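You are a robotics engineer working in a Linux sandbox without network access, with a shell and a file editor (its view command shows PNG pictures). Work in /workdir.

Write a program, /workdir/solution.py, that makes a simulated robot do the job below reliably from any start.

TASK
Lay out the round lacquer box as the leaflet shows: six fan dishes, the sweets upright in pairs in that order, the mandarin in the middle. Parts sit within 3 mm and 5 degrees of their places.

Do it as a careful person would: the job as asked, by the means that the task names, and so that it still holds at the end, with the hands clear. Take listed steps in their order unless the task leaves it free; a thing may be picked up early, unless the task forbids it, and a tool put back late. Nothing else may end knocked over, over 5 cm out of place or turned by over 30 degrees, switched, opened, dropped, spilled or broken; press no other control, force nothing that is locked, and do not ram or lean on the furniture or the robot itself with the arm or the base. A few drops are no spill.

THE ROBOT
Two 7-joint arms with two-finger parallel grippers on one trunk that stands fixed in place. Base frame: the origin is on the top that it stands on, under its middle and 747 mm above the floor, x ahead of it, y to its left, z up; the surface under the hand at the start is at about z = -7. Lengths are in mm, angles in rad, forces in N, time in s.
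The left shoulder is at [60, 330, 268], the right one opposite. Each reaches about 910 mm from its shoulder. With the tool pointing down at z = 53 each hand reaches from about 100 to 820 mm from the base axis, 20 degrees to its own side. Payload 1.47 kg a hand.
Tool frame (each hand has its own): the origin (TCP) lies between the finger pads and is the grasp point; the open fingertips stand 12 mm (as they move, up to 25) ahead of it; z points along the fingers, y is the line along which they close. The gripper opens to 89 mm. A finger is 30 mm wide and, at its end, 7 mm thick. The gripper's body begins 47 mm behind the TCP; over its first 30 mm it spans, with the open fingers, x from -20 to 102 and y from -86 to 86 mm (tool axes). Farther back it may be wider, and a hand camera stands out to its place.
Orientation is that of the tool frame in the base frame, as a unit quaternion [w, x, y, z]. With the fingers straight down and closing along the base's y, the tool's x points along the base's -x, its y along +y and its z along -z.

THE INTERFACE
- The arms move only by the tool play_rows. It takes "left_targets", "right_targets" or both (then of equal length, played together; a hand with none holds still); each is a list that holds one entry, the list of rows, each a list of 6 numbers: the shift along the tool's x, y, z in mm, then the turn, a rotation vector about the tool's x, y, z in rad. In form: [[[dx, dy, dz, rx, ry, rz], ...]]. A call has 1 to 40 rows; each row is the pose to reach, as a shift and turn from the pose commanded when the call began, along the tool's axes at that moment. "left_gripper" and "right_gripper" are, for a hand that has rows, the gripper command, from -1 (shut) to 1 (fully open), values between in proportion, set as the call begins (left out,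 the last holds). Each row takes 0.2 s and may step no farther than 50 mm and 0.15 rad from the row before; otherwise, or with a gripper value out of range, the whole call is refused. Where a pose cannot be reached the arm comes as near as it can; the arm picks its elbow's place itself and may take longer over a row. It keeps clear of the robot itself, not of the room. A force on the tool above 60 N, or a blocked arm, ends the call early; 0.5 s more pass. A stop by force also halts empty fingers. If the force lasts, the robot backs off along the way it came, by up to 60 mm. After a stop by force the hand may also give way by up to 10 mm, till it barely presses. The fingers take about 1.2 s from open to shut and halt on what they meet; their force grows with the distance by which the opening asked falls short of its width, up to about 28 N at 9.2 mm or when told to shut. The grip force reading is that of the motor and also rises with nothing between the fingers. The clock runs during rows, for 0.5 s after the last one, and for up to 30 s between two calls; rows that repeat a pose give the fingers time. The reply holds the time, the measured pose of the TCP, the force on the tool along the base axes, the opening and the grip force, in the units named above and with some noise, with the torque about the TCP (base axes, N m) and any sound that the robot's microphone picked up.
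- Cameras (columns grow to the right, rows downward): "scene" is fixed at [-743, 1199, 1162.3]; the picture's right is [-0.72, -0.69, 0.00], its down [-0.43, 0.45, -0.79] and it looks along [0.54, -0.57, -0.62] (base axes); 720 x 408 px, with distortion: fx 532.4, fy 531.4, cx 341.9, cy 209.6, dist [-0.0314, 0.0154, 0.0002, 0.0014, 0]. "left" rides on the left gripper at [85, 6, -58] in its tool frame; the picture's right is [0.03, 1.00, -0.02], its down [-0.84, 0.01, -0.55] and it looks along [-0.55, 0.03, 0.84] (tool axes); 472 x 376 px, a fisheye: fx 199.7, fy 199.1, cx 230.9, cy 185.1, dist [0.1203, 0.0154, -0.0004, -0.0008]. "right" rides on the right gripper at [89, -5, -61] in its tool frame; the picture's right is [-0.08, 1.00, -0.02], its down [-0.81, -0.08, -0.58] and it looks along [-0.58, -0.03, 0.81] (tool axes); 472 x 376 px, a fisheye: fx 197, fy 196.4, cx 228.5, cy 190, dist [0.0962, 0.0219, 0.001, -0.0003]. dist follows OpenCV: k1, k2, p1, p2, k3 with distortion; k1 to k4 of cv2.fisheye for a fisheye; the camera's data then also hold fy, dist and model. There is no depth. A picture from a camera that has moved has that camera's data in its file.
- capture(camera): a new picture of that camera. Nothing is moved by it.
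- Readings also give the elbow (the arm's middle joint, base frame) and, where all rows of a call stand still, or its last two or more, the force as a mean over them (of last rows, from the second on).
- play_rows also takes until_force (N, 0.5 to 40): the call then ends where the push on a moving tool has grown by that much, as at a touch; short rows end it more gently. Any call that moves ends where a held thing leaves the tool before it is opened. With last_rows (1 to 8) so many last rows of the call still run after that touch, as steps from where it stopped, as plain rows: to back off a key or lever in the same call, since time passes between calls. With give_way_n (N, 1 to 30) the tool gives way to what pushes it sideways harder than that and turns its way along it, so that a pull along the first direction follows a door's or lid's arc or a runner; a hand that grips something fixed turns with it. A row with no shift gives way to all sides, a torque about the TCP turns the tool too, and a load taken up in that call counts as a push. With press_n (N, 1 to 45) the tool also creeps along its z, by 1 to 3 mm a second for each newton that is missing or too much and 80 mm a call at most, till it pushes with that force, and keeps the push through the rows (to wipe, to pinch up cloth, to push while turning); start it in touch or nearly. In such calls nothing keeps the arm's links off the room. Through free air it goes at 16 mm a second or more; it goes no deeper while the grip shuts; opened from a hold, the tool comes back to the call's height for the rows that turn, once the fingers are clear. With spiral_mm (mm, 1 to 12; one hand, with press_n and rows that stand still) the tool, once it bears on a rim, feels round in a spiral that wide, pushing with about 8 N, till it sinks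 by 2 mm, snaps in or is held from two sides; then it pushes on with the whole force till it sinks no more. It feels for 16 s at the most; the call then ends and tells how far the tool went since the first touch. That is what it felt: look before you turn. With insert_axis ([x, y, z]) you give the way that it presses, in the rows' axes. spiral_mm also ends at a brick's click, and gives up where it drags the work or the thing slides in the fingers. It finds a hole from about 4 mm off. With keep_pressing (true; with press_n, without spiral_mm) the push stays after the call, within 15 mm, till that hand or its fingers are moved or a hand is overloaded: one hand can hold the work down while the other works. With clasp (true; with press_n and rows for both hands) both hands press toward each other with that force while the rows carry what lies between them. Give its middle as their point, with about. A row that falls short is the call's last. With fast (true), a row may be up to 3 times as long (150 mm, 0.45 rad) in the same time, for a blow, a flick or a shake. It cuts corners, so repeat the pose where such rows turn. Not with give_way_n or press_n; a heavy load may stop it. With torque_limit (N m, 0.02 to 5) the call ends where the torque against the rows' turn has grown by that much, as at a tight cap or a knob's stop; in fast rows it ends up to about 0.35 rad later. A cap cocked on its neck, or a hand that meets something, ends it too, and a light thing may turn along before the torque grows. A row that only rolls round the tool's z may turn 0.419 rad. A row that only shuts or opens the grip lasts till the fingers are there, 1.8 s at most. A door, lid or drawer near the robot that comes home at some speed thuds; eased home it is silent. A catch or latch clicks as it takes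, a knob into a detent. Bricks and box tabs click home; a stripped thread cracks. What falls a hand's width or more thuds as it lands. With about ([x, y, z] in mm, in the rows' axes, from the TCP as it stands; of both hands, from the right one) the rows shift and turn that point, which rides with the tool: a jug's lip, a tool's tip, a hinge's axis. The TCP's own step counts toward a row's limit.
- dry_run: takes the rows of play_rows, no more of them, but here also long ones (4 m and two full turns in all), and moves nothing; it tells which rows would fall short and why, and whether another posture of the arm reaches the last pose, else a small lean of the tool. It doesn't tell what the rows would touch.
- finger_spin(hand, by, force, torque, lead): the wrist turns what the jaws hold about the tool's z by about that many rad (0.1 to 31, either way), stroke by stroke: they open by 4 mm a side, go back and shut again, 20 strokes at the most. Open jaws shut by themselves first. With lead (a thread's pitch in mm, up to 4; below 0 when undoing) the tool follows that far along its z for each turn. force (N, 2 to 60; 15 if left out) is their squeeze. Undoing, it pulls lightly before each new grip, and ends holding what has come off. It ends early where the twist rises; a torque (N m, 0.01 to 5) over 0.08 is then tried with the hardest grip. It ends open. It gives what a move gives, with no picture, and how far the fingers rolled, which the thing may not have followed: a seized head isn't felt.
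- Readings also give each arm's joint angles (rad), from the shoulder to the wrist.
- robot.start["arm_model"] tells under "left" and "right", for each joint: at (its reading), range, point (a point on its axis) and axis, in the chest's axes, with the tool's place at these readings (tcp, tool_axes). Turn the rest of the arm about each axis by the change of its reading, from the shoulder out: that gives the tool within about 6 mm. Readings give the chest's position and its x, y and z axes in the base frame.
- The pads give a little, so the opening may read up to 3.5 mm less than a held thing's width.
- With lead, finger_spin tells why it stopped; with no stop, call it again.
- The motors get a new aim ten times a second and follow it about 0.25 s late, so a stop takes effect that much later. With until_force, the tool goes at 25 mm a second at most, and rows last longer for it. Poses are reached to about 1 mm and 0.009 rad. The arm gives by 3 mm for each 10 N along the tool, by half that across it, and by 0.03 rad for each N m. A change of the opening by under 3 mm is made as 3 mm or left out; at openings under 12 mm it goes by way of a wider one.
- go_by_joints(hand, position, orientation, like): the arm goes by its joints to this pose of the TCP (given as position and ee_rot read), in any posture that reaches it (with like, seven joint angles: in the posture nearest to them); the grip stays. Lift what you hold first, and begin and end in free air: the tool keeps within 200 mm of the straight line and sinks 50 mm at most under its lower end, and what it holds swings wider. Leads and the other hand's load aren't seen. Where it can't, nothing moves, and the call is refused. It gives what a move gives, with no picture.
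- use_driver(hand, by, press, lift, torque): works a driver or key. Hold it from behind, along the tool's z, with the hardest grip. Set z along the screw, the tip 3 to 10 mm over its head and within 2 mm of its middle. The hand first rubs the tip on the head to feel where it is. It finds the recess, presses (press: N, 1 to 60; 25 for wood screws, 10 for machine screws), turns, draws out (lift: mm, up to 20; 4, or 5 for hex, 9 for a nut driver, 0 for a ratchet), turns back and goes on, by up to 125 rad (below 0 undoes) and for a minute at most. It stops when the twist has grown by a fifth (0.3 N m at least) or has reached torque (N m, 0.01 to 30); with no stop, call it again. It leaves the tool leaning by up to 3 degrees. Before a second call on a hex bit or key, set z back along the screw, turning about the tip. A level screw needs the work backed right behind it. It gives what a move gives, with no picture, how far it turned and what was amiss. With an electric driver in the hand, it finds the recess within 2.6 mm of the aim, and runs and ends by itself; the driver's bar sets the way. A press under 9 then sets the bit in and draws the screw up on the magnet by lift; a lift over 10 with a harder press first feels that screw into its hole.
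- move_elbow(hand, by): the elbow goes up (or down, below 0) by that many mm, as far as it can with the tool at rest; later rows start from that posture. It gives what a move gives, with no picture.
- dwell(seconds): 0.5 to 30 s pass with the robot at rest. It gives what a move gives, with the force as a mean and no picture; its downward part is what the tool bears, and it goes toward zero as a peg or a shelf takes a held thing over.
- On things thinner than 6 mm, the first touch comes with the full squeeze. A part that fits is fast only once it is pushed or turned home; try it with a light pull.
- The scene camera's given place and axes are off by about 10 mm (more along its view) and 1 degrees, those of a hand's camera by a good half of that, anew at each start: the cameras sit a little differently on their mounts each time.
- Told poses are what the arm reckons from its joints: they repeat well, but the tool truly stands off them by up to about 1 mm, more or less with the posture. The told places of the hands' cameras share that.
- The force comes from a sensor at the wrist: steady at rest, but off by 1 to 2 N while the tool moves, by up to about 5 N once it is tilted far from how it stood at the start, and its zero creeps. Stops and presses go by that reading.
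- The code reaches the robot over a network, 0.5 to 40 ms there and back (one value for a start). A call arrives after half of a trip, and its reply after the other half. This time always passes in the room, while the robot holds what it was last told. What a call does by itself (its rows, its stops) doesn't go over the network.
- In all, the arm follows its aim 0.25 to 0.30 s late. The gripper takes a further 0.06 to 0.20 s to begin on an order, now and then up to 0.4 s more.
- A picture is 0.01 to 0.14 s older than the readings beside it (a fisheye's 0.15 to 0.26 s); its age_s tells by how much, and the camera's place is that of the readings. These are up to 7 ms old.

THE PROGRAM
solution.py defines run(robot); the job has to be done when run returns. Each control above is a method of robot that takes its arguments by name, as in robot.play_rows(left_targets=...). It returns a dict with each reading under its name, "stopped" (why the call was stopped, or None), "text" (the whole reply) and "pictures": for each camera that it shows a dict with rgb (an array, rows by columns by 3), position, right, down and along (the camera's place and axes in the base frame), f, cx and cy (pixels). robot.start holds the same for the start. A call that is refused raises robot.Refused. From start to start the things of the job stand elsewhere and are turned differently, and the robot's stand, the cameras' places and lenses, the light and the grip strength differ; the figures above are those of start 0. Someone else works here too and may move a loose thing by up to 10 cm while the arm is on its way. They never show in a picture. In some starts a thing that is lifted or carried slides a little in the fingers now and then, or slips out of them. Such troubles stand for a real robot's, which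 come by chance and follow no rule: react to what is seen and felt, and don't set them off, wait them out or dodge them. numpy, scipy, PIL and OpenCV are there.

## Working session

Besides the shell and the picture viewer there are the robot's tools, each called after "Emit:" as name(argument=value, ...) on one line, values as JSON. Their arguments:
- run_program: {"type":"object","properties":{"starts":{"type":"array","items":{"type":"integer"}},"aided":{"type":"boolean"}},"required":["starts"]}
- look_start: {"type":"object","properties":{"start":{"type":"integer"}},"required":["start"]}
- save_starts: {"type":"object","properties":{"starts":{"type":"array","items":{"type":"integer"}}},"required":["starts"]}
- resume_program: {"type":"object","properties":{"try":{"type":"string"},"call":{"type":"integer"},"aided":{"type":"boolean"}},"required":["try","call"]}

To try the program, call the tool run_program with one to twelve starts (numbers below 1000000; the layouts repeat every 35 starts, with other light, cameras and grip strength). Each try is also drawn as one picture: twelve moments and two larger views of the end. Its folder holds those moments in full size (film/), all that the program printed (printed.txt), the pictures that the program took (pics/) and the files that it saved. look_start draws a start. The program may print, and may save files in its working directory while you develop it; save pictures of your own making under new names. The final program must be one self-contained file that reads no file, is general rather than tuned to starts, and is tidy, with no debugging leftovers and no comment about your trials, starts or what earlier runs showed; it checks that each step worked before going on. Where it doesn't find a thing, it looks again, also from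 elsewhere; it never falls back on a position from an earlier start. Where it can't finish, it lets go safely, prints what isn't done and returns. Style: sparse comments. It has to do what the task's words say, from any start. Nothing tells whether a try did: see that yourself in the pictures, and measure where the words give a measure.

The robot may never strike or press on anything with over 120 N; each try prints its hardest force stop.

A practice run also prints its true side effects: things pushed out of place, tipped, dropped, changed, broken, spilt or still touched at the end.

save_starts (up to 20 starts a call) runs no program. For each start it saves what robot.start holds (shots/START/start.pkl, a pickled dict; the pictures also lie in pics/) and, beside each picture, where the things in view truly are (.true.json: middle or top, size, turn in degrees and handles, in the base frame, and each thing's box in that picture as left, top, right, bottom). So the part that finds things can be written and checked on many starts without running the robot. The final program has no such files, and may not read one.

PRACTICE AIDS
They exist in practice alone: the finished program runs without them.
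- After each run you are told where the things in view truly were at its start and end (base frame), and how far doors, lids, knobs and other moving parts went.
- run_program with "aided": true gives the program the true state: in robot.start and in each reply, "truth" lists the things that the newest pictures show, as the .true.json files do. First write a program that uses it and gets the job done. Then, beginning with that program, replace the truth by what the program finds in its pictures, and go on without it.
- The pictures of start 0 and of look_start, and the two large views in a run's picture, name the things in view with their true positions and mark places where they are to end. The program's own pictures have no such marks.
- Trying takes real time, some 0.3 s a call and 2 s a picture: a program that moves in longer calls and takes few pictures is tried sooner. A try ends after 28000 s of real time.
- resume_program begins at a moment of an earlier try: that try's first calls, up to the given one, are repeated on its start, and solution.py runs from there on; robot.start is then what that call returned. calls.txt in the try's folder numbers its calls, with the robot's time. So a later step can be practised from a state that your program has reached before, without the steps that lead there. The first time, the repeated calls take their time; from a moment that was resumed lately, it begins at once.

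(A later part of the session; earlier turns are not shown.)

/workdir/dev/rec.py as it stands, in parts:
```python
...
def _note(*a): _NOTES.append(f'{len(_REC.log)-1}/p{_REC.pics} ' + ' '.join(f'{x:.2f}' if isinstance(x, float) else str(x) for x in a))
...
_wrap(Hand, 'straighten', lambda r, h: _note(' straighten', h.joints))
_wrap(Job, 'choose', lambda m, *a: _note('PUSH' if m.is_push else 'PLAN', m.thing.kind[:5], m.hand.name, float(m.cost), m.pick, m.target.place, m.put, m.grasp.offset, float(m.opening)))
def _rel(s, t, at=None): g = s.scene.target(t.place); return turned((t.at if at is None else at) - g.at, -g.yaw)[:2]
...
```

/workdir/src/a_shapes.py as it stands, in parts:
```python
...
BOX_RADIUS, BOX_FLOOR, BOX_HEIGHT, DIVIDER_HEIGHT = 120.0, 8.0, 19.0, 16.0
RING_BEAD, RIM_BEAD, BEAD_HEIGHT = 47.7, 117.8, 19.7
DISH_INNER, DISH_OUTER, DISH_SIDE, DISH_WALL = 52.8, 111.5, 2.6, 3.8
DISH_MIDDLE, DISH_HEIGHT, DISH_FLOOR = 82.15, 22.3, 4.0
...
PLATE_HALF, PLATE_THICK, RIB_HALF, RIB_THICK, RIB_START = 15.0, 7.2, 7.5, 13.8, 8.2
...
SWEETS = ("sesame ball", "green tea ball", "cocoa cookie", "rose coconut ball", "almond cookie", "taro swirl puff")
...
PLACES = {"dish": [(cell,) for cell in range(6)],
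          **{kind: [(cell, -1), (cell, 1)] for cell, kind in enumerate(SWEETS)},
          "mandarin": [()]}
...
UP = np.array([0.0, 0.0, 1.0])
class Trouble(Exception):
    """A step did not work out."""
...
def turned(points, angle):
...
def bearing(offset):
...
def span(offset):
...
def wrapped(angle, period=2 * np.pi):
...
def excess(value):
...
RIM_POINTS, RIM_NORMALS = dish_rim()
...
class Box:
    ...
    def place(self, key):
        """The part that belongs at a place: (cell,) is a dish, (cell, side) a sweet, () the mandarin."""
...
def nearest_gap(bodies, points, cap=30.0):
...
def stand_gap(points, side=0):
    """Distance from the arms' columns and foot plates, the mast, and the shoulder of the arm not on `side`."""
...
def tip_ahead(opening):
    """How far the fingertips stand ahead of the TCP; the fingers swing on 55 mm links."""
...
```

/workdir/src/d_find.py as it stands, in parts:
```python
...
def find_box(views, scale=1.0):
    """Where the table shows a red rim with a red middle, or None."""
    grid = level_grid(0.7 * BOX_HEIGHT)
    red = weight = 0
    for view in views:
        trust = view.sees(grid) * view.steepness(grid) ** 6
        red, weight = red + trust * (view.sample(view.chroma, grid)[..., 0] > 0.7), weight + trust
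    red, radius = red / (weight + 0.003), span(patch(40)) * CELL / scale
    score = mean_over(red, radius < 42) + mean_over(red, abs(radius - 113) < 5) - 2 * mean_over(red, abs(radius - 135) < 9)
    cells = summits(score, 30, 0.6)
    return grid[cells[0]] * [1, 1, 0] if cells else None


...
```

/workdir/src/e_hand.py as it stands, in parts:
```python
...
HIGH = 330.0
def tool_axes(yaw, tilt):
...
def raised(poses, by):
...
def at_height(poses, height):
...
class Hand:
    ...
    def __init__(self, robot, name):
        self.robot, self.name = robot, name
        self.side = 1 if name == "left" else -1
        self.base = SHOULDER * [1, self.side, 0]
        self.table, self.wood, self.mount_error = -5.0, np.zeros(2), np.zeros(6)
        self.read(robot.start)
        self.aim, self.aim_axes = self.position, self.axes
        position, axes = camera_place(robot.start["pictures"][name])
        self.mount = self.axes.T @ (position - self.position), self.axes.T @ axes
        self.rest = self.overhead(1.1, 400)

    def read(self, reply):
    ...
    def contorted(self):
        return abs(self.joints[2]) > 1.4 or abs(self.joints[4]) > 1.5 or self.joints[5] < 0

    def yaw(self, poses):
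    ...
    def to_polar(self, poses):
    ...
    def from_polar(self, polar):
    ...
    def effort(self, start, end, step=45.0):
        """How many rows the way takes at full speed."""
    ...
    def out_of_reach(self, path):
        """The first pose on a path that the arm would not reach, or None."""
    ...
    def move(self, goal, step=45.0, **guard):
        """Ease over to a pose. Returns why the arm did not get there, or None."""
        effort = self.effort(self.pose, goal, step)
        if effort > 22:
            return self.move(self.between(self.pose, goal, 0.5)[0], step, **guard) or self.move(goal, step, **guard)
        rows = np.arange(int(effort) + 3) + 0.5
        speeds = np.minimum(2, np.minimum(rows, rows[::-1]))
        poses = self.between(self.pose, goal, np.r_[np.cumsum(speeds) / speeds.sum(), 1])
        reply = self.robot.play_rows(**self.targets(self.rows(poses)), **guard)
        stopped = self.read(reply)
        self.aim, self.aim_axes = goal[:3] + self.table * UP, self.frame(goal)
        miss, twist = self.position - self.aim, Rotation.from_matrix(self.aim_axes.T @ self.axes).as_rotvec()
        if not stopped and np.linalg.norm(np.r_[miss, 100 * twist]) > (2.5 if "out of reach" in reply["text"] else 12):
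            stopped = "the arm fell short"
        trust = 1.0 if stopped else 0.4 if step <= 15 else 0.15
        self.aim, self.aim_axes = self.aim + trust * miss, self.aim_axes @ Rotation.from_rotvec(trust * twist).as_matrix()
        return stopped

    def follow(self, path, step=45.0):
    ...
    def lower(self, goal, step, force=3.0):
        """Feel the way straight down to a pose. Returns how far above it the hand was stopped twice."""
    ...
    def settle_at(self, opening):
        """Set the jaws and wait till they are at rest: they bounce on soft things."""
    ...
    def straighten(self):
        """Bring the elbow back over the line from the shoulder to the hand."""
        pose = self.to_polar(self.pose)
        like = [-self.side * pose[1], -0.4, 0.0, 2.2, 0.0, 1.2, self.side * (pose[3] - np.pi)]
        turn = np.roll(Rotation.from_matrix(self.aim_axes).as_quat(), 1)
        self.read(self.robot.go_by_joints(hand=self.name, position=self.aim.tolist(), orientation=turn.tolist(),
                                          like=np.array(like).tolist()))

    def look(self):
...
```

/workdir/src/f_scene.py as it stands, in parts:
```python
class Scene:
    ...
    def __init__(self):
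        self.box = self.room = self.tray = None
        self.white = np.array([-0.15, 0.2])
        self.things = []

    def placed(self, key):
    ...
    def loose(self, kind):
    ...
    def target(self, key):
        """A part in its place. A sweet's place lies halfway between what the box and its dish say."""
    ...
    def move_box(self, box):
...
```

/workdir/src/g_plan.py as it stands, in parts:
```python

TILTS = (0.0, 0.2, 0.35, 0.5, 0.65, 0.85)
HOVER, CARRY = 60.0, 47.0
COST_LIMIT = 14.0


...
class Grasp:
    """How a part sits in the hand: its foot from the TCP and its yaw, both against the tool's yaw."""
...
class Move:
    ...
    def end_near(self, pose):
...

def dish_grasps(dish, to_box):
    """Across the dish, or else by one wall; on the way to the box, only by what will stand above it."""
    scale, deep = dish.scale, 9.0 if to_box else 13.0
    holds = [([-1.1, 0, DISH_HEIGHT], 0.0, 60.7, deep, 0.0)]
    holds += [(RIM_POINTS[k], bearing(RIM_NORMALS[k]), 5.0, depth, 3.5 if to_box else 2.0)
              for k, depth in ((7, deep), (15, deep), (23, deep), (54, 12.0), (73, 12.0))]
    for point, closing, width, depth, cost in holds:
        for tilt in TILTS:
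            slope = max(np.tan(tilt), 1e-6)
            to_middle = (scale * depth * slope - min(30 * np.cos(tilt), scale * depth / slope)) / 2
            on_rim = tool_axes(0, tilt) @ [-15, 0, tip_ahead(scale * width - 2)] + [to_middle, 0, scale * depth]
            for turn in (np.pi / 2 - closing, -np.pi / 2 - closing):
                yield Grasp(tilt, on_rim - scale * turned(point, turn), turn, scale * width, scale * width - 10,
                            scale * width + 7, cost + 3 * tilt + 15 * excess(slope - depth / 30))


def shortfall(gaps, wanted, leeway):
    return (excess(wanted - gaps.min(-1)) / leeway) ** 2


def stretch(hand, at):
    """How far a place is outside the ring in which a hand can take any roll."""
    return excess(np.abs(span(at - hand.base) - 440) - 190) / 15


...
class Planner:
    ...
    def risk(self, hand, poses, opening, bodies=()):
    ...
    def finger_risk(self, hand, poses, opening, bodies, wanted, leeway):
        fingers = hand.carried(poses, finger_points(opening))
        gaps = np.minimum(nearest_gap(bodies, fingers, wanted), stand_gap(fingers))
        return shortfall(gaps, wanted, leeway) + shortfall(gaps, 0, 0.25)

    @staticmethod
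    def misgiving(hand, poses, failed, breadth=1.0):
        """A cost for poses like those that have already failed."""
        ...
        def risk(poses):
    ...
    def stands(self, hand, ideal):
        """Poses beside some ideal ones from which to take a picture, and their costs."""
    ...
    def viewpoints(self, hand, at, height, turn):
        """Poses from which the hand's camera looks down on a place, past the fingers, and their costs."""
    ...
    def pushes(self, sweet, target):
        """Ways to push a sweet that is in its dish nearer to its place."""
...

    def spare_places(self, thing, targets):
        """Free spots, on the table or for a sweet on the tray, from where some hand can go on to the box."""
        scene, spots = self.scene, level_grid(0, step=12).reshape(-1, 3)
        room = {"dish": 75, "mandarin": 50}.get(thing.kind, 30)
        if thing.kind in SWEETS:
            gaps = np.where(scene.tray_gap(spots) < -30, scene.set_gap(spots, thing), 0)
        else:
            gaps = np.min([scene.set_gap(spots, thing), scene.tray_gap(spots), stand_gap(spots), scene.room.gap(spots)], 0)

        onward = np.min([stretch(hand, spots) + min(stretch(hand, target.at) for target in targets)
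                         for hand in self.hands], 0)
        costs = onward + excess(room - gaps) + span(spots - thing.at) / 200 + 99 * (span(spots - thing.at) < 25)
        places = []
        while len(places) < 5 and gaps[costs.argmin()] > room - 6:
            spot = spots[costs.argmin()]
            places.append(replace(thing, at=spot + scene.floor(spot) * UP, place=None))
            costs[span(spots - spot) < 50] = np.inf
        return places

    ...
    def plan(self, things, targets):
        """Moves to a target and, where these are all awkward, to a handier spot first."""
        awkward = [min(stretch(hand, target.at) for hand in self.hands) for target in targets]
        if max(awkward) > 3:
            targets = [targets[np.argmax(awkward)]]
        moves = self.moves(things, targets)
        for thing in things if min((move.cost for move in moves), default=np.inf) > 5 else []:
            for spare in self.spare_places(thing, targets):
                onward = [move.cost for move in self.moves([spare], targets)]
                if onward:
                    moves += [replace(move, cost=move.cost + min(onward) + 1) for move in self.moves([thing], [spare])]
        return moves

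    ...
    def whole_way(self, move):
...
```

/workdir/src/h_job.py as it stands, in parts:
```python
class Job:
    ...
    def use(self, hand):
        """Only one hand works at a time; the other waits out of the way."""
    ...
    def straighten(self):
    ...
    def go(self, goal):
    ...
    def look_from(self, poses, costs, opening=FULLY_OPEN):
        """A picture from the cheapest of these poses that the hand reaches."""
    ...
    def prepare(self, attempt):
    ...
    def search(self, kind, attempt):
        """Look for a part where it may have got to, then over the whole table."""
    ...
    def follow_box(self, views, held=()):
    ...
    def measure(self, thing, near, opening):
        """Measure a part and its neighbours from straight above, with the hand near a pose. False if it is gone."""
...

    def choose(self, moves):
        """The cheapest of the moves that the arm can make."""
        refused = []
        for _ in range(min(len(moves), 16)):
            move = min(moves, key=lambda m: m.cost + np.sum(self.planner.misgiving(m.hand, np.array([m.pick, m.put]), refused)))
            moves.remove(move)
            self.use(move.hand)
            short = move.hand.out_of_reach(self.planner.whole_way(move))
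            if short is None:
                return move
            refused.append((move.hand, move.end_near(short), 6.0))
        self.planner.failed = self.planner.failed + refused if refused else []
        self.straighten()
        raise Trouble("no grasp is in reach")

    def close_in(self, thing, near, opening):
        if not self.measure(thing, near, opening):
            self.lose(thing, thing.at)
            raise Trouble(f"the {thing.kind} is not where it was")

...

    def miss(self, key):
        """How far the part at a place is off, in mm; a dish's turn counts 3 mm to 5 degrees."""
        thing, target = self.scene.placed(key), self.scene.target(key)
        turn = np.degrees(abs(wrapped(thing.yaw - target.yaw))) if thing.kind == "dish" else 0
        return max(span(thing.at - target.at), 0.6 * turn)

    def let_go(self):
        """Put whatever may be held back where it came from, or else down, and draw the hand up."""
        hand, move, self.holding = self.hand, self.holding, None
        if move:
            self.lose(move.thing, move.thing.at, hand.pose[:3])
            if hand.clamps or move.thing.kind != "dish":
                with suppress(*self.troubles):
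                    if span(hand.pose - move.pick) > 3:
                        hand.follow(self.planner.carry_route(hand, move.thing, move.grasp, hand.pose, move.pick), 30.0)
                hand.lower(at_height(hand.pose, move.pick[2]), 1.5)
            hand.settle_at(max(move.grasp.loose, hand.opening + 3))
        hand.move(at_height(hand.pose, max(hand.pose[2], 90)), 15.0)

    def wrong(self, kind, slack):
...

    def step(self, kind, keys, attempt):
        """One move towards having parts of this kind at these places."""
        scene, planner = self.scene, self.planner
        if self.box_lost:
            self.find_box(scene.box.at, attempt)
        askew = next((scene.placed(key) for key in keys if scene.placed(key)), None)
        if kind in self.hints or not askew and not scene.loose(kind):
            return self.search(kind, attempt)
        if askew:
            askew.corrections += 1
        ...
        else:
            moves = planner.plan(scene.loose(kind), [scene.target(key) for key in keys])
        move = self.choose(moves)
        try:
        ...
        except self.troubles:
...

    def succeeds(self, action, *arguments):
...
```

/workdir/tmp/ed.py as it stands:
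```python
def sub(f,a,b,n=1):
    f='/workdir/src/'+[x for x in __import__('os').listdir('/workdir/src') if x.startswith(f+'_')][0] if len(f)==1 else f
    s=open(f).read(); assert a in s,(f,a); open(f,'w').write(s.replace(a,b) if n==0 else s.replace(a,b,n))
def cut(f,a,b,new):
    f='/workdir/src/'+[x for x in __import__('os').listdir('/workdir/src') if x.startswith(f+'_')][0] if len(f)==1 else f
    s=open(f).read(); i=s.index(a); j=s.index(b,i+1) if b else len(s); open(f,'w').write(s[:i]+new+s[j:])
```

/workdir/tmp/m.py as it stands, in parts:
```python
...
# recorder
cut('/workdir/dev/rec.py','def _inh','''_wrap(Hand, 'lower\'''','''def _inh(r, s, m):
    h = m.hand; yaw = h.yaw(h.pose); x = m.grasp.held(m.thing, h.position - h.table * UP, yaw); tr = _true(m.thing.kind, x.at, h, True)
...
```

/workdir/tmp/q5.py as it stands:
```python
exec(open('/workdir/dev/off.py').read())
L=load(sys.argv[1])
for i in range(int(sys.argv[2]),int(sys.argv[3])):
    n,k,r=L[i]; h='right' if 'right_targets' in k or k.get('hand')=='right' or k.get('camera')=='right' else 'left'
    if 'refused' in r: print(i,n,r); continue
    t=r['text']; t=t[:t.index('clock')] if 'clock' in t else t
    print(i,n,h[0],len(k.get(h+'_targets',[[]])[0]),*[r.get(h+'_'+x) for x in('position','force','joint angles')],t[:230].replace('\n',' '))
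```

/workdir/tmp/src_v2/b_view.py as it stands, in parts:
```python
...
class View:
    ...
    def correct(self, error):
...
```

```bash
cd /workdir && cp -r src data/src_025 && cat > tmp/ed1.py <<'E'
from ed import *
sub('a',"RING_BEAD, RIM_BEAD, BEAD_HEIGHT = 47.7, 117.8, 19.7","RING_INSIDE, RING_BEAD, RIM_BEAD, BEAD_HEIGHT = 44.4, 47.7, 117.8, 19.7")
sub('g',"""TILTS = (0.0, 0.2, 0.35, 0.5, 0.65, 0.85)
HOVER, CARRY = 60.0, 47.0
COST_LIMIT = 14.0
""","""TILTS, BACK_TILTS = (0.0, 0.2, 0.35, 0.5, 0.65, 0.85), (-0.3, -0.45)
HOVER, CARRY = 60.0, 47.0
COST_LIMIT, CRAMP_LIMIT = 14.0, 3.0
""")
cut('g',"def dish_grasps","def shortfall",'''def dish_grasps(dish, to_box):
    """Across the dish, or else by one wall; on the way to the box, only by what will stand above it."""
    scale, deep = dish.scale, 9.0 if to_box else 13.0
    holds = [([-1.1, 0, DISH_HEIGHT], 0.0, 60.7, deep, 0.0)]
    holds += [(RIM_POINTS[k], bearing(RIM_NORMALS[k]), 5.0, depth, 3.5 if to_box else 2.0)
              for k, depth in ((7, deep), (15, deep), (23, deep), (54, 12.0), (73, 12.0))]
    for (point, closing, width, depth, cost), tilt in product(holds, TILTS if to_box else TILTS + BACK_TILTS):
        slope, way = max(np.tan(abs(tilt)), 1e-6), np.copysign(1, tilt)
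        to_middle = (scale * depth * slope - min(30 * np.cos(tilt), scale * depth / slope)) / 2
        on_rim = tool_axes(0, tilt) @ [-way * PLATE_HALF, 0, tip_ahead(scale * width - 2)] + [way * to_middle, 0, scale * depth]
        for turn in (np.pi / 2 - closing, -np.pi / 2 - closing):
            yield Grasp(tilt, on_rim - scale * turned(point, turn), turn, scale * width, scale * width - 10,
                        scale * width + 7, cost + 3 * abs(tilt) + 15 * excess(slope - depth / 30))


def ring_grasps(box):
    """The box is held by spreading the fingers in its middle ring."""
    width = 2 * (np.sqrt((RING_INSIDE * box.scale) ** 2 - PLATE_HALF ** 2) - PLATE_THICK)
    for tilt in (0.0, -0.12):
        offset = tip_ahead(width) * tool_axes(0, tilt)[:, 2] - (BOX_HEIGHT * box.scale - 5.5) * UP
        yield Grasp(tilt, offset, 0.0, width, width + 12, width - 9, 8 * abs(tilt))


''')
sub('g',"""        gaps = np.minimum(nearest_gap(bodies, fingers, wanted), stand_gap(fingers))
        return shortfall(gaps, wanted, leeway) + shortfall(gaps, 0, 0.25)
""","""        gaps = np.minimum(nearest_gap(bodies, fingers, wanted), stand_gap(fingers))
        return shortfall(gaps, wanted, leeway) + shortfall(gaps, 0, 0.25) + shortfall(span(fingers - hand.base), 88, 4)
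""")
sub('g',"    def spare_places(",'''    def cramp(self, at):
        """How awkward a place is for both hands."""
        nearest = min(span(at - hand.base) for hand in self.hands)
        return min(stretch(hand, at) for hand in self.hands) + excess(200 - nearest) / 10

    def handy_turn(self, keys):
        """The turn of the box that brings the first of these places to hand, and the next ones if it can."""
        box = self.scene.box

        def cost(turn):
            cramps = np.array([self.cramp(replace(box, yaw=box.yaw + turn).place(key).at) for key in keys])
            later = np.minimum(cramps, CRAMP_LIMIT) @ 0.7 ** np.arange(len(keys))
            return 2 * cramps[0] + later + 0.4 * (abs(turn) + abs(wrapped(box.yaw + turn - self.scene.first_yaw)))

        return min(np.radians([k for k in range(-120, 121, 15) if abs(k) > 15]), key=cost)

    def box_turns(self, turn):
        """Ways to turn the box where it stands."""
        box, moves = self.scene.box, []
        for hand, grasp in product(self.hands, ring_grasps(box)):
            starts = grasp.poses(hand, box.at, np.radians(np.arange(0, 360, 15)))
            ways = starts[:, None] + np.linspace(0, turn, 5)[:, None] * [0, 0, 0, 1, 0]
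            costs = self.risk(hand, ways, grasp.width) + self.misgiving(hand, ways, self.failed) + 0.1 * (ways[..., 3] - np.pi) ** 2
            moves += [Move(grasp.cost + cost, hand, box, grasp, grasp.loose, way[0], box, way[-1], True)
                      for cost, way in zip(costs.max(1), ways) if cost < COST_LIMIT]
        return moves

    def spare_places(''')
sub('g',"""        awkward = [min(stretch(hand, target.at) for hand in self.hands) for target in targets]
        if max(awkward) > 3:
            targets = [targets[np.argmax(awkward)]]
""","")
sub('f',"self.box = self.room = self.tray = None","self.box = self.first_yaw = self.room = self.tray = None")
sub('h',"""        for view in views:
            view.correct(view.hand.mount_error)
""","""        scene.first_yaw = scene.box.yaw
        for view in views:
            view.correct(view.hand.mount_error)
""")
cut('h',"    def choose(","    def close_in",'''    def choose(self, moves):
        """The cheapest of the moves that the arm can make."""
        planner, refused = self.planner, []
        for _ in range(min(len(moves), 16)):
            move = min(moves, key=lambda m: m.cost + np.sum(planner.misgiving(m.hand, np.array([m.pick, m.put]), refused)))
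            moves.remove(move)
            self.use(move.hand)
            short = move.hand.out_of_reach(planner.whole_way(move))
            if short is None:
                planner.failed += refused
                return move
            refused.append((move.hand, move.end_near(short), 4.0))
        planner.failed = planner.failed + refused if refused else []
        self.straighten()
        raise Trouble("no grasp is in reach")

''')
sub('h',"    def miss(self, key):",'''    def turn_box(self, turn):
        """Turn the box on the spot, in stages, so that the camera can tell its cells apart."""
        scene, move = self.scene, self.choose(self.planner.box_turns(turn))
        hand, grasp = move.hand, move.grasp
        poses, costs = self.planner.viewpoints(hand, scene.box.at, 175, hand.yaw(move.pick))
        self.follow_box([self.look_from(poses, costs + hand.effort(poses, move.pick) / 8, grasp.loose)])
        yaws = hand.yaw(move.pick) + np.linspace(0, turn, int(abs(turn) / 0.45) + 2)
        way = grasp.poses(hand, scene.box.at, yaws)
        self.go(raised(way[0], HOVER))
        self.box_lost = True
        if hand.lower(way[0], 2.0) > 2:
            raise Trouble("the fingers met something in the middle of the box")
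        try:
            hand.settle_at(grasp.tight)
            for pose, stage in zip(way[1:], np.diff(yaws)):
                hand.follow([pose])
                scene.move_box(replace(scene.box, yaw=scene.box.yaw + stage))
                self.follow_box([hand.look()])
        finally:
            hand.settle_at(grasp.loose)
        hand.follow([raised(way[-1], HOVER)], 15.0)

    def miss(self, key):''')
sub('h',"""        hand.move(at_height(hand.pose, max(hand.pose[2], 90)), 15.0)
""","""        above = hand.to_polar(at_height(hand.pose, max(hand.pose[2], 90)))
        for outward in (0, 15, 40, 80, -40):
            if not hand.move(hand.from_polar(above + [outward, 0, 0, 0, 0]), 15.0):
                break
""")
cut('h',"    def step(self","        move = self.choose(moves)",'''    def needed_turn(self, kind, keys):
        """Places right beside an arm's column are turned away from it; the box goes back before the mandarin."""
        scene, planner = self.scene, self.planner
        if scene.placed(()):
            return 0.0
        if kind == "mandarin":
            back = np.clip(wrapped(scene.first_yaw - scene.box.yaw), -2.1, 2.1)
            return back if abs(back) > 0.2 else 0.0
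        if planner.cramp(scene.target(keys[0]).at) < CRAMP_LIMIT:
            return 0.0
        return planner.handy_turn(keys[:1] + [key for key in sum(PLACES.values(), []) if not scene.placed(key)])

    def step(self, kind, keys, attempt):
        """One move towards having parts of this kind at these places."""
        scene, planner = self.scene, self.planner
        if self.box_lost:
            self.find_box(scene.box.at, attempt)
        askew = next((scene.placed(key) for key in keys if scene.placed(key)), None)
        if kind in self.hints or not askew and not scene.loose(kind):
            return self.search(kind, attempt)
        keys = [askew.place] if askew else [key for key in keys if planner.cramp(scene.target(key).at) < CRAMP_LIMIT] or keys
        turn = self.needed_turn(kind, keys)
        if turn:
            return self.turn_box(turn)
        if askew:
            askew.corrections += 1
            moves = planner.pushes(askew, scene.target(askew.place)) if kind in SWEETS else []
            if not moves and kind in SWEETS and self.miss(askew.place) < 2.7:
                return self.measure(askew, self.hand.pose, self.hand.opening)
            moves = moves or planner.plan([askew], [scene.target(askew.place)])
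        else:
            moves = planner.plan(scene.loose(kind), [scene.target(key) for key in keys])
''')
sub('e',"        self.read(robot.start)\n","        self.stalled = False\n        self.read(robot.start)\n")
sub('e',"return abs(self.joints[2]) > 1.4 or","return self.stalled or abs(self.joints[2]) > 1.4 or")
sub('e','''            stopped = "the arm fell short"
''','''            stopped, self.stalled = "the arm fell short", True
''')
sub('e','''        pose = self.to_polar(self.pose)
        like =''','''        pose, self.stalled = self.to_polar(self.pose), False
        like =''')
sub('/workdir/dev/rec.py',"_note('PUSH' if m.is_push else 'PLAN', m.thing.kind[:5], m.hand.name, float(m.cost), m.pick, m.target.place,","_note('PUSH' if m.is_push else 'PLAN', getattr(m.thing, 'kind', 'BOX')[:5], m.hand.name, float(m.cost), m.pick, getattr(m.target, 'place', ''),")
E
cd tmp && python ed1.py && cd .. && ./mk && cat tmp/p.py
```

```text
1923 solution.py
exec(open('/workdir/dev/off.py').read())
sys.path.insert(0,'/workdir/tmp'); from st import things
import time
class FakeRobot:
    def __init__(s,st): s.start=pickle.load(open(f'/workdir/shots/{st}/start.pkl','rb'))
class NoRoom:
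    def gap(s,p): return np.full(p.shape[:-1],200.)
for st in map(int,sys.argv[1:]):
    R=FakeRobot(st); H=[Hand(R,n) for n in('left','right')]; S=Scene(); S.room=NoRoom(); T=things(st)
    b=[t for t in T if 'box' in t['name']][0]; sc=b['size'][0]/240
    S.box=Box(np.r_[b['centre'][:2],0],-np.pi/2+wrapped(np.radians(b['yaw'])+np.pi/2,SIXTH),sc)
    for t in T:
        if 'dish' in t['name']:
            y=np.radians(t['yaw']+90); S.things.append(Thing('dish',np.r_[t['centre'][:2],0]+2.85*sc*unit(y),sc,y))
        elif t['name'] in SWEETS: S.things.append(Thing(t['name'],np.r_[t['centre'][:2],4.5*sc],sc))
    sw=[t.at.copy() for t in S.things if t.kind!='dish']
    (c,(a,bb),ang)=cv2.minAreaRect(np.array(sw)[:,:2].astype(np.float32)); S.tray=Tray(np.r_[c,0],np.radians(ang),sc,np.array([a,bb])/2+36)
    P=Planner(S,H); o=f'{st} s{sc:.2f}:'; t0=time.time(); V=len(sys.argv)<4
    def at(m): h=m.hand; h.aim=m.put[:3]+80*UP; h.aim_axes=h.frame(m.put); h.joints[6]=h.side*(m.put[3]-np.pi)
    for kind in list(PLACES)[:-1]:
        n=0
        if kind!='dish':
            for k in S.unseen([kind]): S.things.append(Thing(kind,max([p for p in sw]+[S.tray.at+4.5*UP+turned(np.r_[u*(S.tray.half_size-36),0],S.tray.yaw) for u in lattice(np.linspace(-1,1,9),np.linspace(-1,1,9)).reshape(-1,2)],key=lambda p:S.set_gap(p)).copy(),sc))
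        while S.loose(kind) and n<9:
            n+=1
            M=P.plan(S.loose(kind),[S.target(k) for k in PLACES[kind] if not S.placed(k)])
            if not M: o+=f' FAIL{kind[0]}{[x.at[:2].round() for x in S.loose(kind)]}'; break
            m=min(M,key=lambda m:m.cost); cur=m.hand
            if m.cost>5 or m.target.place is None or V: o+=f" {kind[0]}{m.hand.name[0].upper()}{m.cost:.1f}"+(f"t{m.grasp.tilt}" if m.grasp.tilt else '')+(f'>relay' if m.target.place is None else '')
            h=m.grasp.held(m.thing,m.put[:3],cur.yaw(m.put)); m.thing.at,m.thing.yaw,m.thing.place=np.r_[h.at[:2],m.target.at[2]],h.yaw,m.target.place; at(m)
            if kind in SWEETS and m.target.place:
                if V: o+=f"{turned(h.at-m.target.at,-m.target.yaw).round(1)}sk{np.degrees(wrapped(cur.yaw(m.put)-m.target.yaw-np.pi/2,np.pi)):.0f}"
                if span(h.at-m.target.at)>1.2:
                    M=P.pushes(m.thing,m.target)
                    if not M: o+=' NOPUSH'; continue
                    m=min(M,key=lambda m:m.cost); m.thing.at=m.grasp.held(m.thing,m.put[:3],m.hand.yaw(m.put)).at; at(m)
                    if V or m.cost>6: o+=f" (push{m.hand.name[0]}{m.cost:.1f} t{m.grasp.tilt} o{m.opening:.0f} rest{span(m.thing.at-m.target.at):.1f})"
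    print(o,f'{time.time()-t0:.0f}s',flush=True)
```

```bash
cd /workdir && python - <<'E'
import sys; sys.path.insert(0,'tmp')
from ed import *
sub('h',"""            hand.settle_at(grasp.loose)
        hand.follow([raised(way[-1], HOVER)], 15.0)
""","""            hand.settle_at(grasp.loose)
        self.box_lost = False
        hand.follow([raised(way[-1], HOVER)], 15.0)
""")
E
cat > tmp/e11.py <<'E'
def _lay(self):
    for hand in self.hands: hand.follow([at_height(hand.pose, HIGH), hand.rest])
    self.prepare(0)
    for t in (2.0, -1.0, -1.0): self.succeeds(self.turn_box, t)
Job.lay_out = _lay
def _score(): return ''
_p2 = print
def print(*a): a[0].startswith('Not done') or _p2(*a)
E
./mk tmp/e11.py
```

```text
1932 solution.py
```

Emit:
run_program(starts=[24,30], aided=true)

```text
start 24: the program ran to its end; ended at 262 s after 158 calls; force stops 0; side effects: none; picture: runs/030_start24/film.png
truly, at the start (base frame, mm): round lacquer box middle [261.0, -348.0, 4.0], turned -81.0 degrees; fan dish middle [105.0, -130.0, 5.0], turned -13.0 degrees; fan dish middle [158.0, 57.0, 5.0], turned 74.0 degrees; fan dish middle [307.0, -113.0, 5.0], turned -95.0 degrees; fan dish middle [317.0, 22.0, 5.0], turned -122.0 degrees; fan dish middle [595.0, -85.0, 5.0], turned 106.0 degrees; fan dish middle [456.0, -8.0, 5.0], turned 84.0 degrees; sesame ball middle [112.0, -708.0, 12.0], turned -154.0 degrees; sesame ball middle [290.0, -634.0, 12.0], turned 127.0 degrees; green tea ball middle [239.0, -614.0, 12.0], turned 82.0 degrees; green tea ball middle [171.0, -632.0, 12.0], turned 148.0 degrees; cocoa cookie middle [266.0, -685.0, 7.0], turned 45.0 degrees; cocoa cookie middle [121.0, -588.0, 7.0], turned 154.0 degrees; rose coconut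 ball middle [307.0, -693.0, 12.0], turned 32.0 degrees; rose coconut ball middle [245.0, -572.0, 12.0], turned 171.0 degrees; almond cookie middle [112.0, -642.0, 7.0], turned -160.0 degrees
truly, at the end (base frame, mm): round lacquer box middle [276.0, -348.0, 4.0], turned -83.0 degrees; fan dish middle [105.0, -130.0, 5.0], turned -13.0 degrees; fan dish middle [158.0, 57.0, 5.0], turned 74.0 degrees; fan dish middle [307.0, -113.0, 5.0], turned -95.0 degrees; fan dish middle [317.0, 22.0, 5.0], turned -122.0 degrees; fan dish middle [595.0, -85.0, 5.0], turned 106.0 degrees; fan dish middle [456.0, -8.0, 5.0], turned 84.0 degrees; sesame ball middle [112.0, -708.0, 12.0], turned -154.0 degrees; sesame ball middle [290.0, -634.0, 12.0], turned 127.0 degrees; green tea ball middle [239.0, -614.0, 12.0], turned 82.0 degrees; green tea ball middle [171.0, -632.0, 12.0], turned 148.0 degrees; cocoa cookie middle [266.0, -685.0, 7.0], turned 45.0 degrees; cocoa cookie middle [121.0, -588.0, 7.0], turned 154.0 degrees; rose coconut ball middle [307.0, -693.0, 12.0], turned 32.0 degrees; rose coconut ball middle [245.0, -572.0, 12.0], turned 171.0 degrees; almond cookie middle [112.0, -642.0, 7.0], turned -160.0 degrees

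calls 159 pics 36 real 179 s, robot 169 s

start 30: the program ran to its end; ended at 316 s after 183 calls; force stops 0; side effects: none; picture: runs/030_start30/film.png
truly, at the start (base frame, mm): round lacquer box middle [240.0, -434.0, -1.0], turned -94.0 degrees; fan dish middle [193.0, -220.0, 1.0], turned 162.0 degrees; fan dish middle [123.0, -70.0, 1.0], turned 39.0 degrees; fan dish middle [341.0, -240.0, 1.0], turned -95.0 degrees; fan dish middle [402.0, -73.0, 1.0], turned -72.0 degrees; fan dish middle [441.0, -179.0, 1.0], turned -89.0 degrees; fan dish middle [602.0, -102.0, 1.0], turned 53.0 degrees; sesame ball middle [247.0, -636.0, 7.0], turned 82.0 degrees; sesame ball middle [190.0, -688.0, 7.0], turned -46.0 degrees; green tea ball middle [334.0, -755.0, 7.0], turned -132.0 degrees; green tea ball middle [359.0, -633.0, 7.0], turned 130.0 degrees; cocoa cookie middle [264.0, -696.0, 2.0], turned 158.0 degrees; cocoa cookie middle [211.0, -775.0, 2.0], turned 44.0 degrees; rose coconut ball middle [308.0, -690.0, 7.0], turned 134.0 degrees; rose coconut ball middle [305.0, -624.0, 7.0], turned -180.0 degrees; almond cookie middle [377.0, -675.0, 2.0], turned -136.0 degrees
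truly, at the end (base frame, mm): round lacquer box middle [275.0, -412.0, -1.0], turned -95.0 degrees; fan dish middle [193.0, -220.0, 1.0], turned 162.0 degrees; fan dish middle [123.0, -70.0, 1.0], turned 39.0 degrees; fan dish middle [341.0, -240.0, 1.0], turned -95.0 degrees; fan dish middle [402.0, -73.0, 1.0], turned -72.0 degrees; fan dish middle [441.0, -179.0, 1.0], turned -89.0 degrees; fan dish middle [602.0, -102.0, 1.0], turned 53.0 degrees; sesame ball middle [247.0, -636.0, 7.0], turned 82.0 degrees; sesame ball middle [190.0, -688.0, 7.0], turned -46.0 degrees; green tea ball middle [334.0, -755.0, 7.0], turned -132.0 degrees; green tea ball middle [359.0, -633.0, 7.0], turned 130.0 degrees; cocoa cookie middle [264.0, -696.0, 2.0], turned 158.0 degrees; cocoa cookie middle [211.0, -775.0, 2.0], turned 44.0 degrees; rose coconut ball middle [308.0, -690.0, 7.0], turned 134.0 degrees; rose coconut ball middle [305.0, -624.0, 7.0], turned -180.0 degrees; almond cookie middle [377.0, -675.0, 2.0], turned -136.0 degrees

calls 184 pics 44 real 209 s, robot 198 s
```

```bash
cd /workdir && W=130 ./nt 030_start24 90 | grep -v "PRINT\|detect"; python tmp/q5.py 030_start24 96 118; grep -v "PRINT\|detect\|mount\|dry" runs/030_start30/notes.txt | sed -E 's/ +/ /g' | cut -c1-120 | head -30;  python tmp/q3.py 030_start24 96 118 lacquer | cut -c1-120
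```

```text
93/p22 PUSH BOX right 1.33 [262. -350.7 32.2 2.2 -0.1] <bound method Box.place of Box(at=array([260.8, -348.7, 0.]), yaw=np.float6
97/p23 box True 0.99 E[0.2 -0.5 -0.6] -0.0deg
101/p23 lower 0.86 [-0.2 0.5 -0.1] None
103/p23 grip 78.27 79.20 0.00
105/p24 box True 0.64 E[0.2 -0.5 -0.7] 19.9deg
107/p25 box True 0.62 E[0. -0.5 -0.6] -19.6deg
109/p26 box True 0.71 E[0.7 -0.3 -0.4] 3.1deg
111/p27 box True 0.63 E[0.8 -0. -0.6] 23.9deg
113/p28 box True 0.59 E[0.6 -0.3 -0.5] -13.2deg
115/p28 grip 57.27 57.60 0.10
117/p28 PUSH BOX right 1.00 [267.6 -344.2 31.8 3.7 -0.1] <bound method Box.place of Box(at=array([265.6, -345.3, -0.4]), yaw=np.fl
120/p29 box True 0.70 E[0.7 -0. -0.8] -13.2deg
124/p29 lower -0.11 [-0.2 0.3 0.2] None
126/p29 grip 78.27 78.80 0.10
128/p30 box True 0.59 E[0.1 -0.2 -0.8] 25.5deg
130/p31 box True 0.60 E[0.2 -0.5 -0.6] 7.4deg
132/p32 box True 0.56 E[0. -0.6 -0.5] -10.7deg
134/p32 grip 57.27 56.90 0.00
136/p32 PUSH BOX right 1.00 [273. -345.4 31.9 3.7 -0.1] <bound method Box.place of Box(at=array([271. , -346.6, -0.3]), yaw=np.flo
141/p33 box True 0.70 E[0.3 -0.3 -0.6] -10.7deg
145/p33 lower -0.17 [-0.3 0.2 0.2] None
147/p33 grip 78.27 78.10 0.00
149/p34 box True 0.60 E[-0.1 -0.4 -0.4] -27.3deg
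151/p35 box True 0.59 E[0.6 -0.6 -0.4] 14.6deg
153/p36 box True 0.68 E[0.1 -0.5 -0.5] -1.0deg
155/p36 grip 57.27 57.60 0.10
96 play_rows r 2 [296.3, -285.6, 85.7] [-0.1, 0.0, 0.0] [-0.613, -0.637, 1.045, 2.817, 0.412, 0.96, 2.08] 
97 capture r 0 None None None taken
98 play_rows r 4 [296.3, -285.6, 85.7] [0.0, 0.0, -0.1] [-0.613, -0.637, 1.045, 2.817, 0.412, 0.96, 2.08] 
99 play_rows r 12 [262.3, -350.0, 86.9] [-0.1, 0.5, 0.0] [-0.365, -0.728, 0.237, 3.058, 0.321, 0.901, 0.641] 
100 play_rows r 19 [262.6, -349.9, 57.2] [0.1, 0.2, -0.1] [-0.351, -0.588, 0.251, 3.091, 0.354, 0.73, 0.623] 
101 play_rows r 19 [262.1, -350.3, 27.4] [-0.2, 0.5, -0.1] [-0.33, -0.408, 0.253, 3.107, 0.396, 0.534, 0.593] 
102 play_rows r 2 [262.1, -350.1, 26.5] [-0.7, 0.5, -1.8] [-0.332, -0.4, 0.255, 3.103, 0.394, 0.534, 0.595] 
103 play_rows r 2 [262.1, -350.2, 26.5] [-0.4, 0.7, -1.4] [-0.332, -0.4, 0.253, 3.103, 0.394, 0.534, 0.595] 
104 play_rows r 7 [262.9, -349.7, 26.8] [-1.2, 0.7, 0.2] [-0.298, -0.37, 0.225, 3.077, 0.276, 0.553, 0.316] 
105 capture r 0 None None None taken
106 play_rows r 7 [263.4, -348.4, 26.9] [-0.7, -0.9, 1.0] [-0.25, -0.36, 0.201, 3.068, 0.168, 0.557, 0.035] 
107 capture r 0 None None None taken
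108 play_rows r 7 [264.1, -347.9, 26.4] [0.1, 0.2, 2.3] [-0.197, -0.361, 0.171, 3.075, 0.068, 0.541, -0.255] 
109 capture r 0 None None None taken
110 play_rows r 7 [263.5, -346.9, 26.7] [1.4, -0.2, 0.9] [-0.143, -0.379, 0.14, 3.093, -0.033, 0.525, -0.538] 
111 capture r 0 None None None taken
112 play_rows r 7 [262.6, -346.5, 26.6] [0.5, -0.7, 3.2] [-0.089, -0.41, 0.089, 3.126, -0.131, 0.492, -0.843] 
113 capture r 0 None None None taken
114 play_rows r 2 [262.6, -346.5, 26.7] [0.2, -1.1, 1.8] [-0.087, -0.403, 0.089, 3.119, -0.131, 0.503, -0.846] 
115 play_rows r 2 [262.6, -346.5, 26.7] [0.3, -1.1, 1.8] [-0.087, -0.403, 0.089, 3.119, -0.131, 0.501, -0.845] 
116 play_rows r 7 [262.1, -346.7, 86.2] [-0.1, 0.2, -0.3] [-0.056, -0.721, 0.082, 3.072, -0.056, 0.864, -0.913] 
117 dry_run r 6 None None None every row is in reach
46/p14 lower 0.25 [0.1 0. 0. ] None
48/p14 lower 5.85 [ 0. 0. -0.1] stopped in row 5 (right hand):
84/p20 lower 0.03 [ 0.3 -0.1 0. ] None
86/p20 lower 5.13 [ 0.4 -0.4 0.7] stopped in row 6 (left hand): 
103/p24 straighten [ 0.5 -0.6 -0. 2.4 -0. 1.1 0. ]
121/p30 PUSH BOX right 1.07 [ 240. -436.2 32.3 2.1 -0.1] <bound method Box.place of Box(at=array([ 240. , -433.7, 0. ]),
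125/p31 box True 0.99 E[ 0.8 -0.5 0.8] 0.3deg
128/p31 lower -0.63 [ 0. 0. -0.1] None
130/p31 grip 73.03 73.00 0.00
132/p32 box True 0.59 E[ 0.4 -0.2 0.4] 28.4deg
134/p33 box True 0.67 E[ 0.3 -0.2 0.6] -8.5deg
136/p34 box True 0.66 E[ 0.1 -0.1 0.7] 14.0deg
138/p35 box True 0.64 E[-0.3 -0.1 0.5] -20.4deg
140/p36 box True 0.72 E[-0.1 0.2 0.8] 2.4deg
142/p36 grip 52.03 52.40 0.10
144/p36 PUSH BOX right 0.99 [ 248.3 -432.8 32.1 3.6 -0.1] <bound method Box.place of Box(at=array([ 245.9, -432.8, -0.2]
147/p37 box True 0.96 E[-0.7 -0.7 0.6] 0.6deg
150/p37 lower -0.33 [-0.2 0. 0. ] None
152/p37 grip 73.03 73.70 0.10
154/p38 box True 0.68 E[ 0.1 -0.1 0.7] -12.2deg
156/p39 box True 0.69 E[-0.3 -0.2 0.8] -29.3deg
158/p40 box True 0.66 E[ 0.4 -0.3 0.5] 12.6deg
160/p40 grip 52.03 54.00 3.30
162/p40 PUSH BOX right 0.92 [ 248.4 -437.3 32. 3.7 0. ] <bound method Box.place of Box(at=array([ 248.4, -437.3, -0.5]),
167/p41 box True 0.97 E[-0.3 -0.1 0.8] 0.7deg
170/p41 lower 0.13 [-0.1 -0.1 -0.3] None
172/p41 grip 73.03 73.70 0.10
174/p42 box True 0.73 E[-0.4 -0.5 1.7] -19.5deg
176/p43 box True 0.69 E[0.2 0.6 0.5] 18.0deg
178/p44 box True 0.75 E[0.5 0.3 0.1] -0.2deg
96 57.3 85.7 56.9 0.0 0.0  []
98 None 85.7 56.9 0.1 -0.1  []
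99 None 86.9 56.9 0.1 0.0  (array([ 7.5,  0.4, 82.6]), [-5.0, 13.0], -81.0, 0)
100 None 57.2 56.9 0.0 -0.1  (array([ 3.9,  0.6, 53.1]), [-5.0, 13.0], -81.0, 0)
101 None 27.4 56.9 0.1 -0.1  (array([ 0.3, -0.1, 23.5]), [-5.0, 13.0], -81.0, 0)
102 78.3 26.5 78.8 0.0 -1.8  (array([ 1.3,  0.4, 22.5]), [-5.0, 13.0], -81.0, 0)
103 None 26.5 79.2 0.0 -1.4  (array([ 1.2,  0.3, 22.5]), [-5.0, 13.0], -81.0, 0)
104 None 26.8 78.8 0.1 0.2  (array([ 4.5,  0.3, 22.4]), [-5.0, 13.0], -78.0, 0)
106 None 26.9 79.2 0.1 1.0  (array([ 5.8,  0.8, 22.4]), [-5.0, 13.0], -77.0, 0)
108 None 26.4 79.6 0.1 2.3  (array([ 4.5,  0.4, 22. ]), [-5.0, 13.0], -77.0, 0)
110 None 26.7 78.8 0.0 0.9  (array([ 5.3,  0.5, 22.2]), [-5.0, 13.0], -75.0, 0)
112 None 26.6 79.6 0.1 3.2  (array([ 5.2,  1. , 22.1]), [-5.0, 13.0], -75.0, 0)
114 57.3 26.7 57.6 0.0 1.8  (array([ 5.3,  1.2, 22.2]), [-5.0, 13.0], -75.0, 0)
115 None 26.7 57.6 0.1 1.8  (array([ 5.3,  1.2, 22.2]), [-5.0, 13.0], -75.0, 0)
116 None 86.2 57.6 0.0 -0.3  (array([12.9,  1.5, 81.2]), [-5.0, 13.0], -75.0, 0)
```

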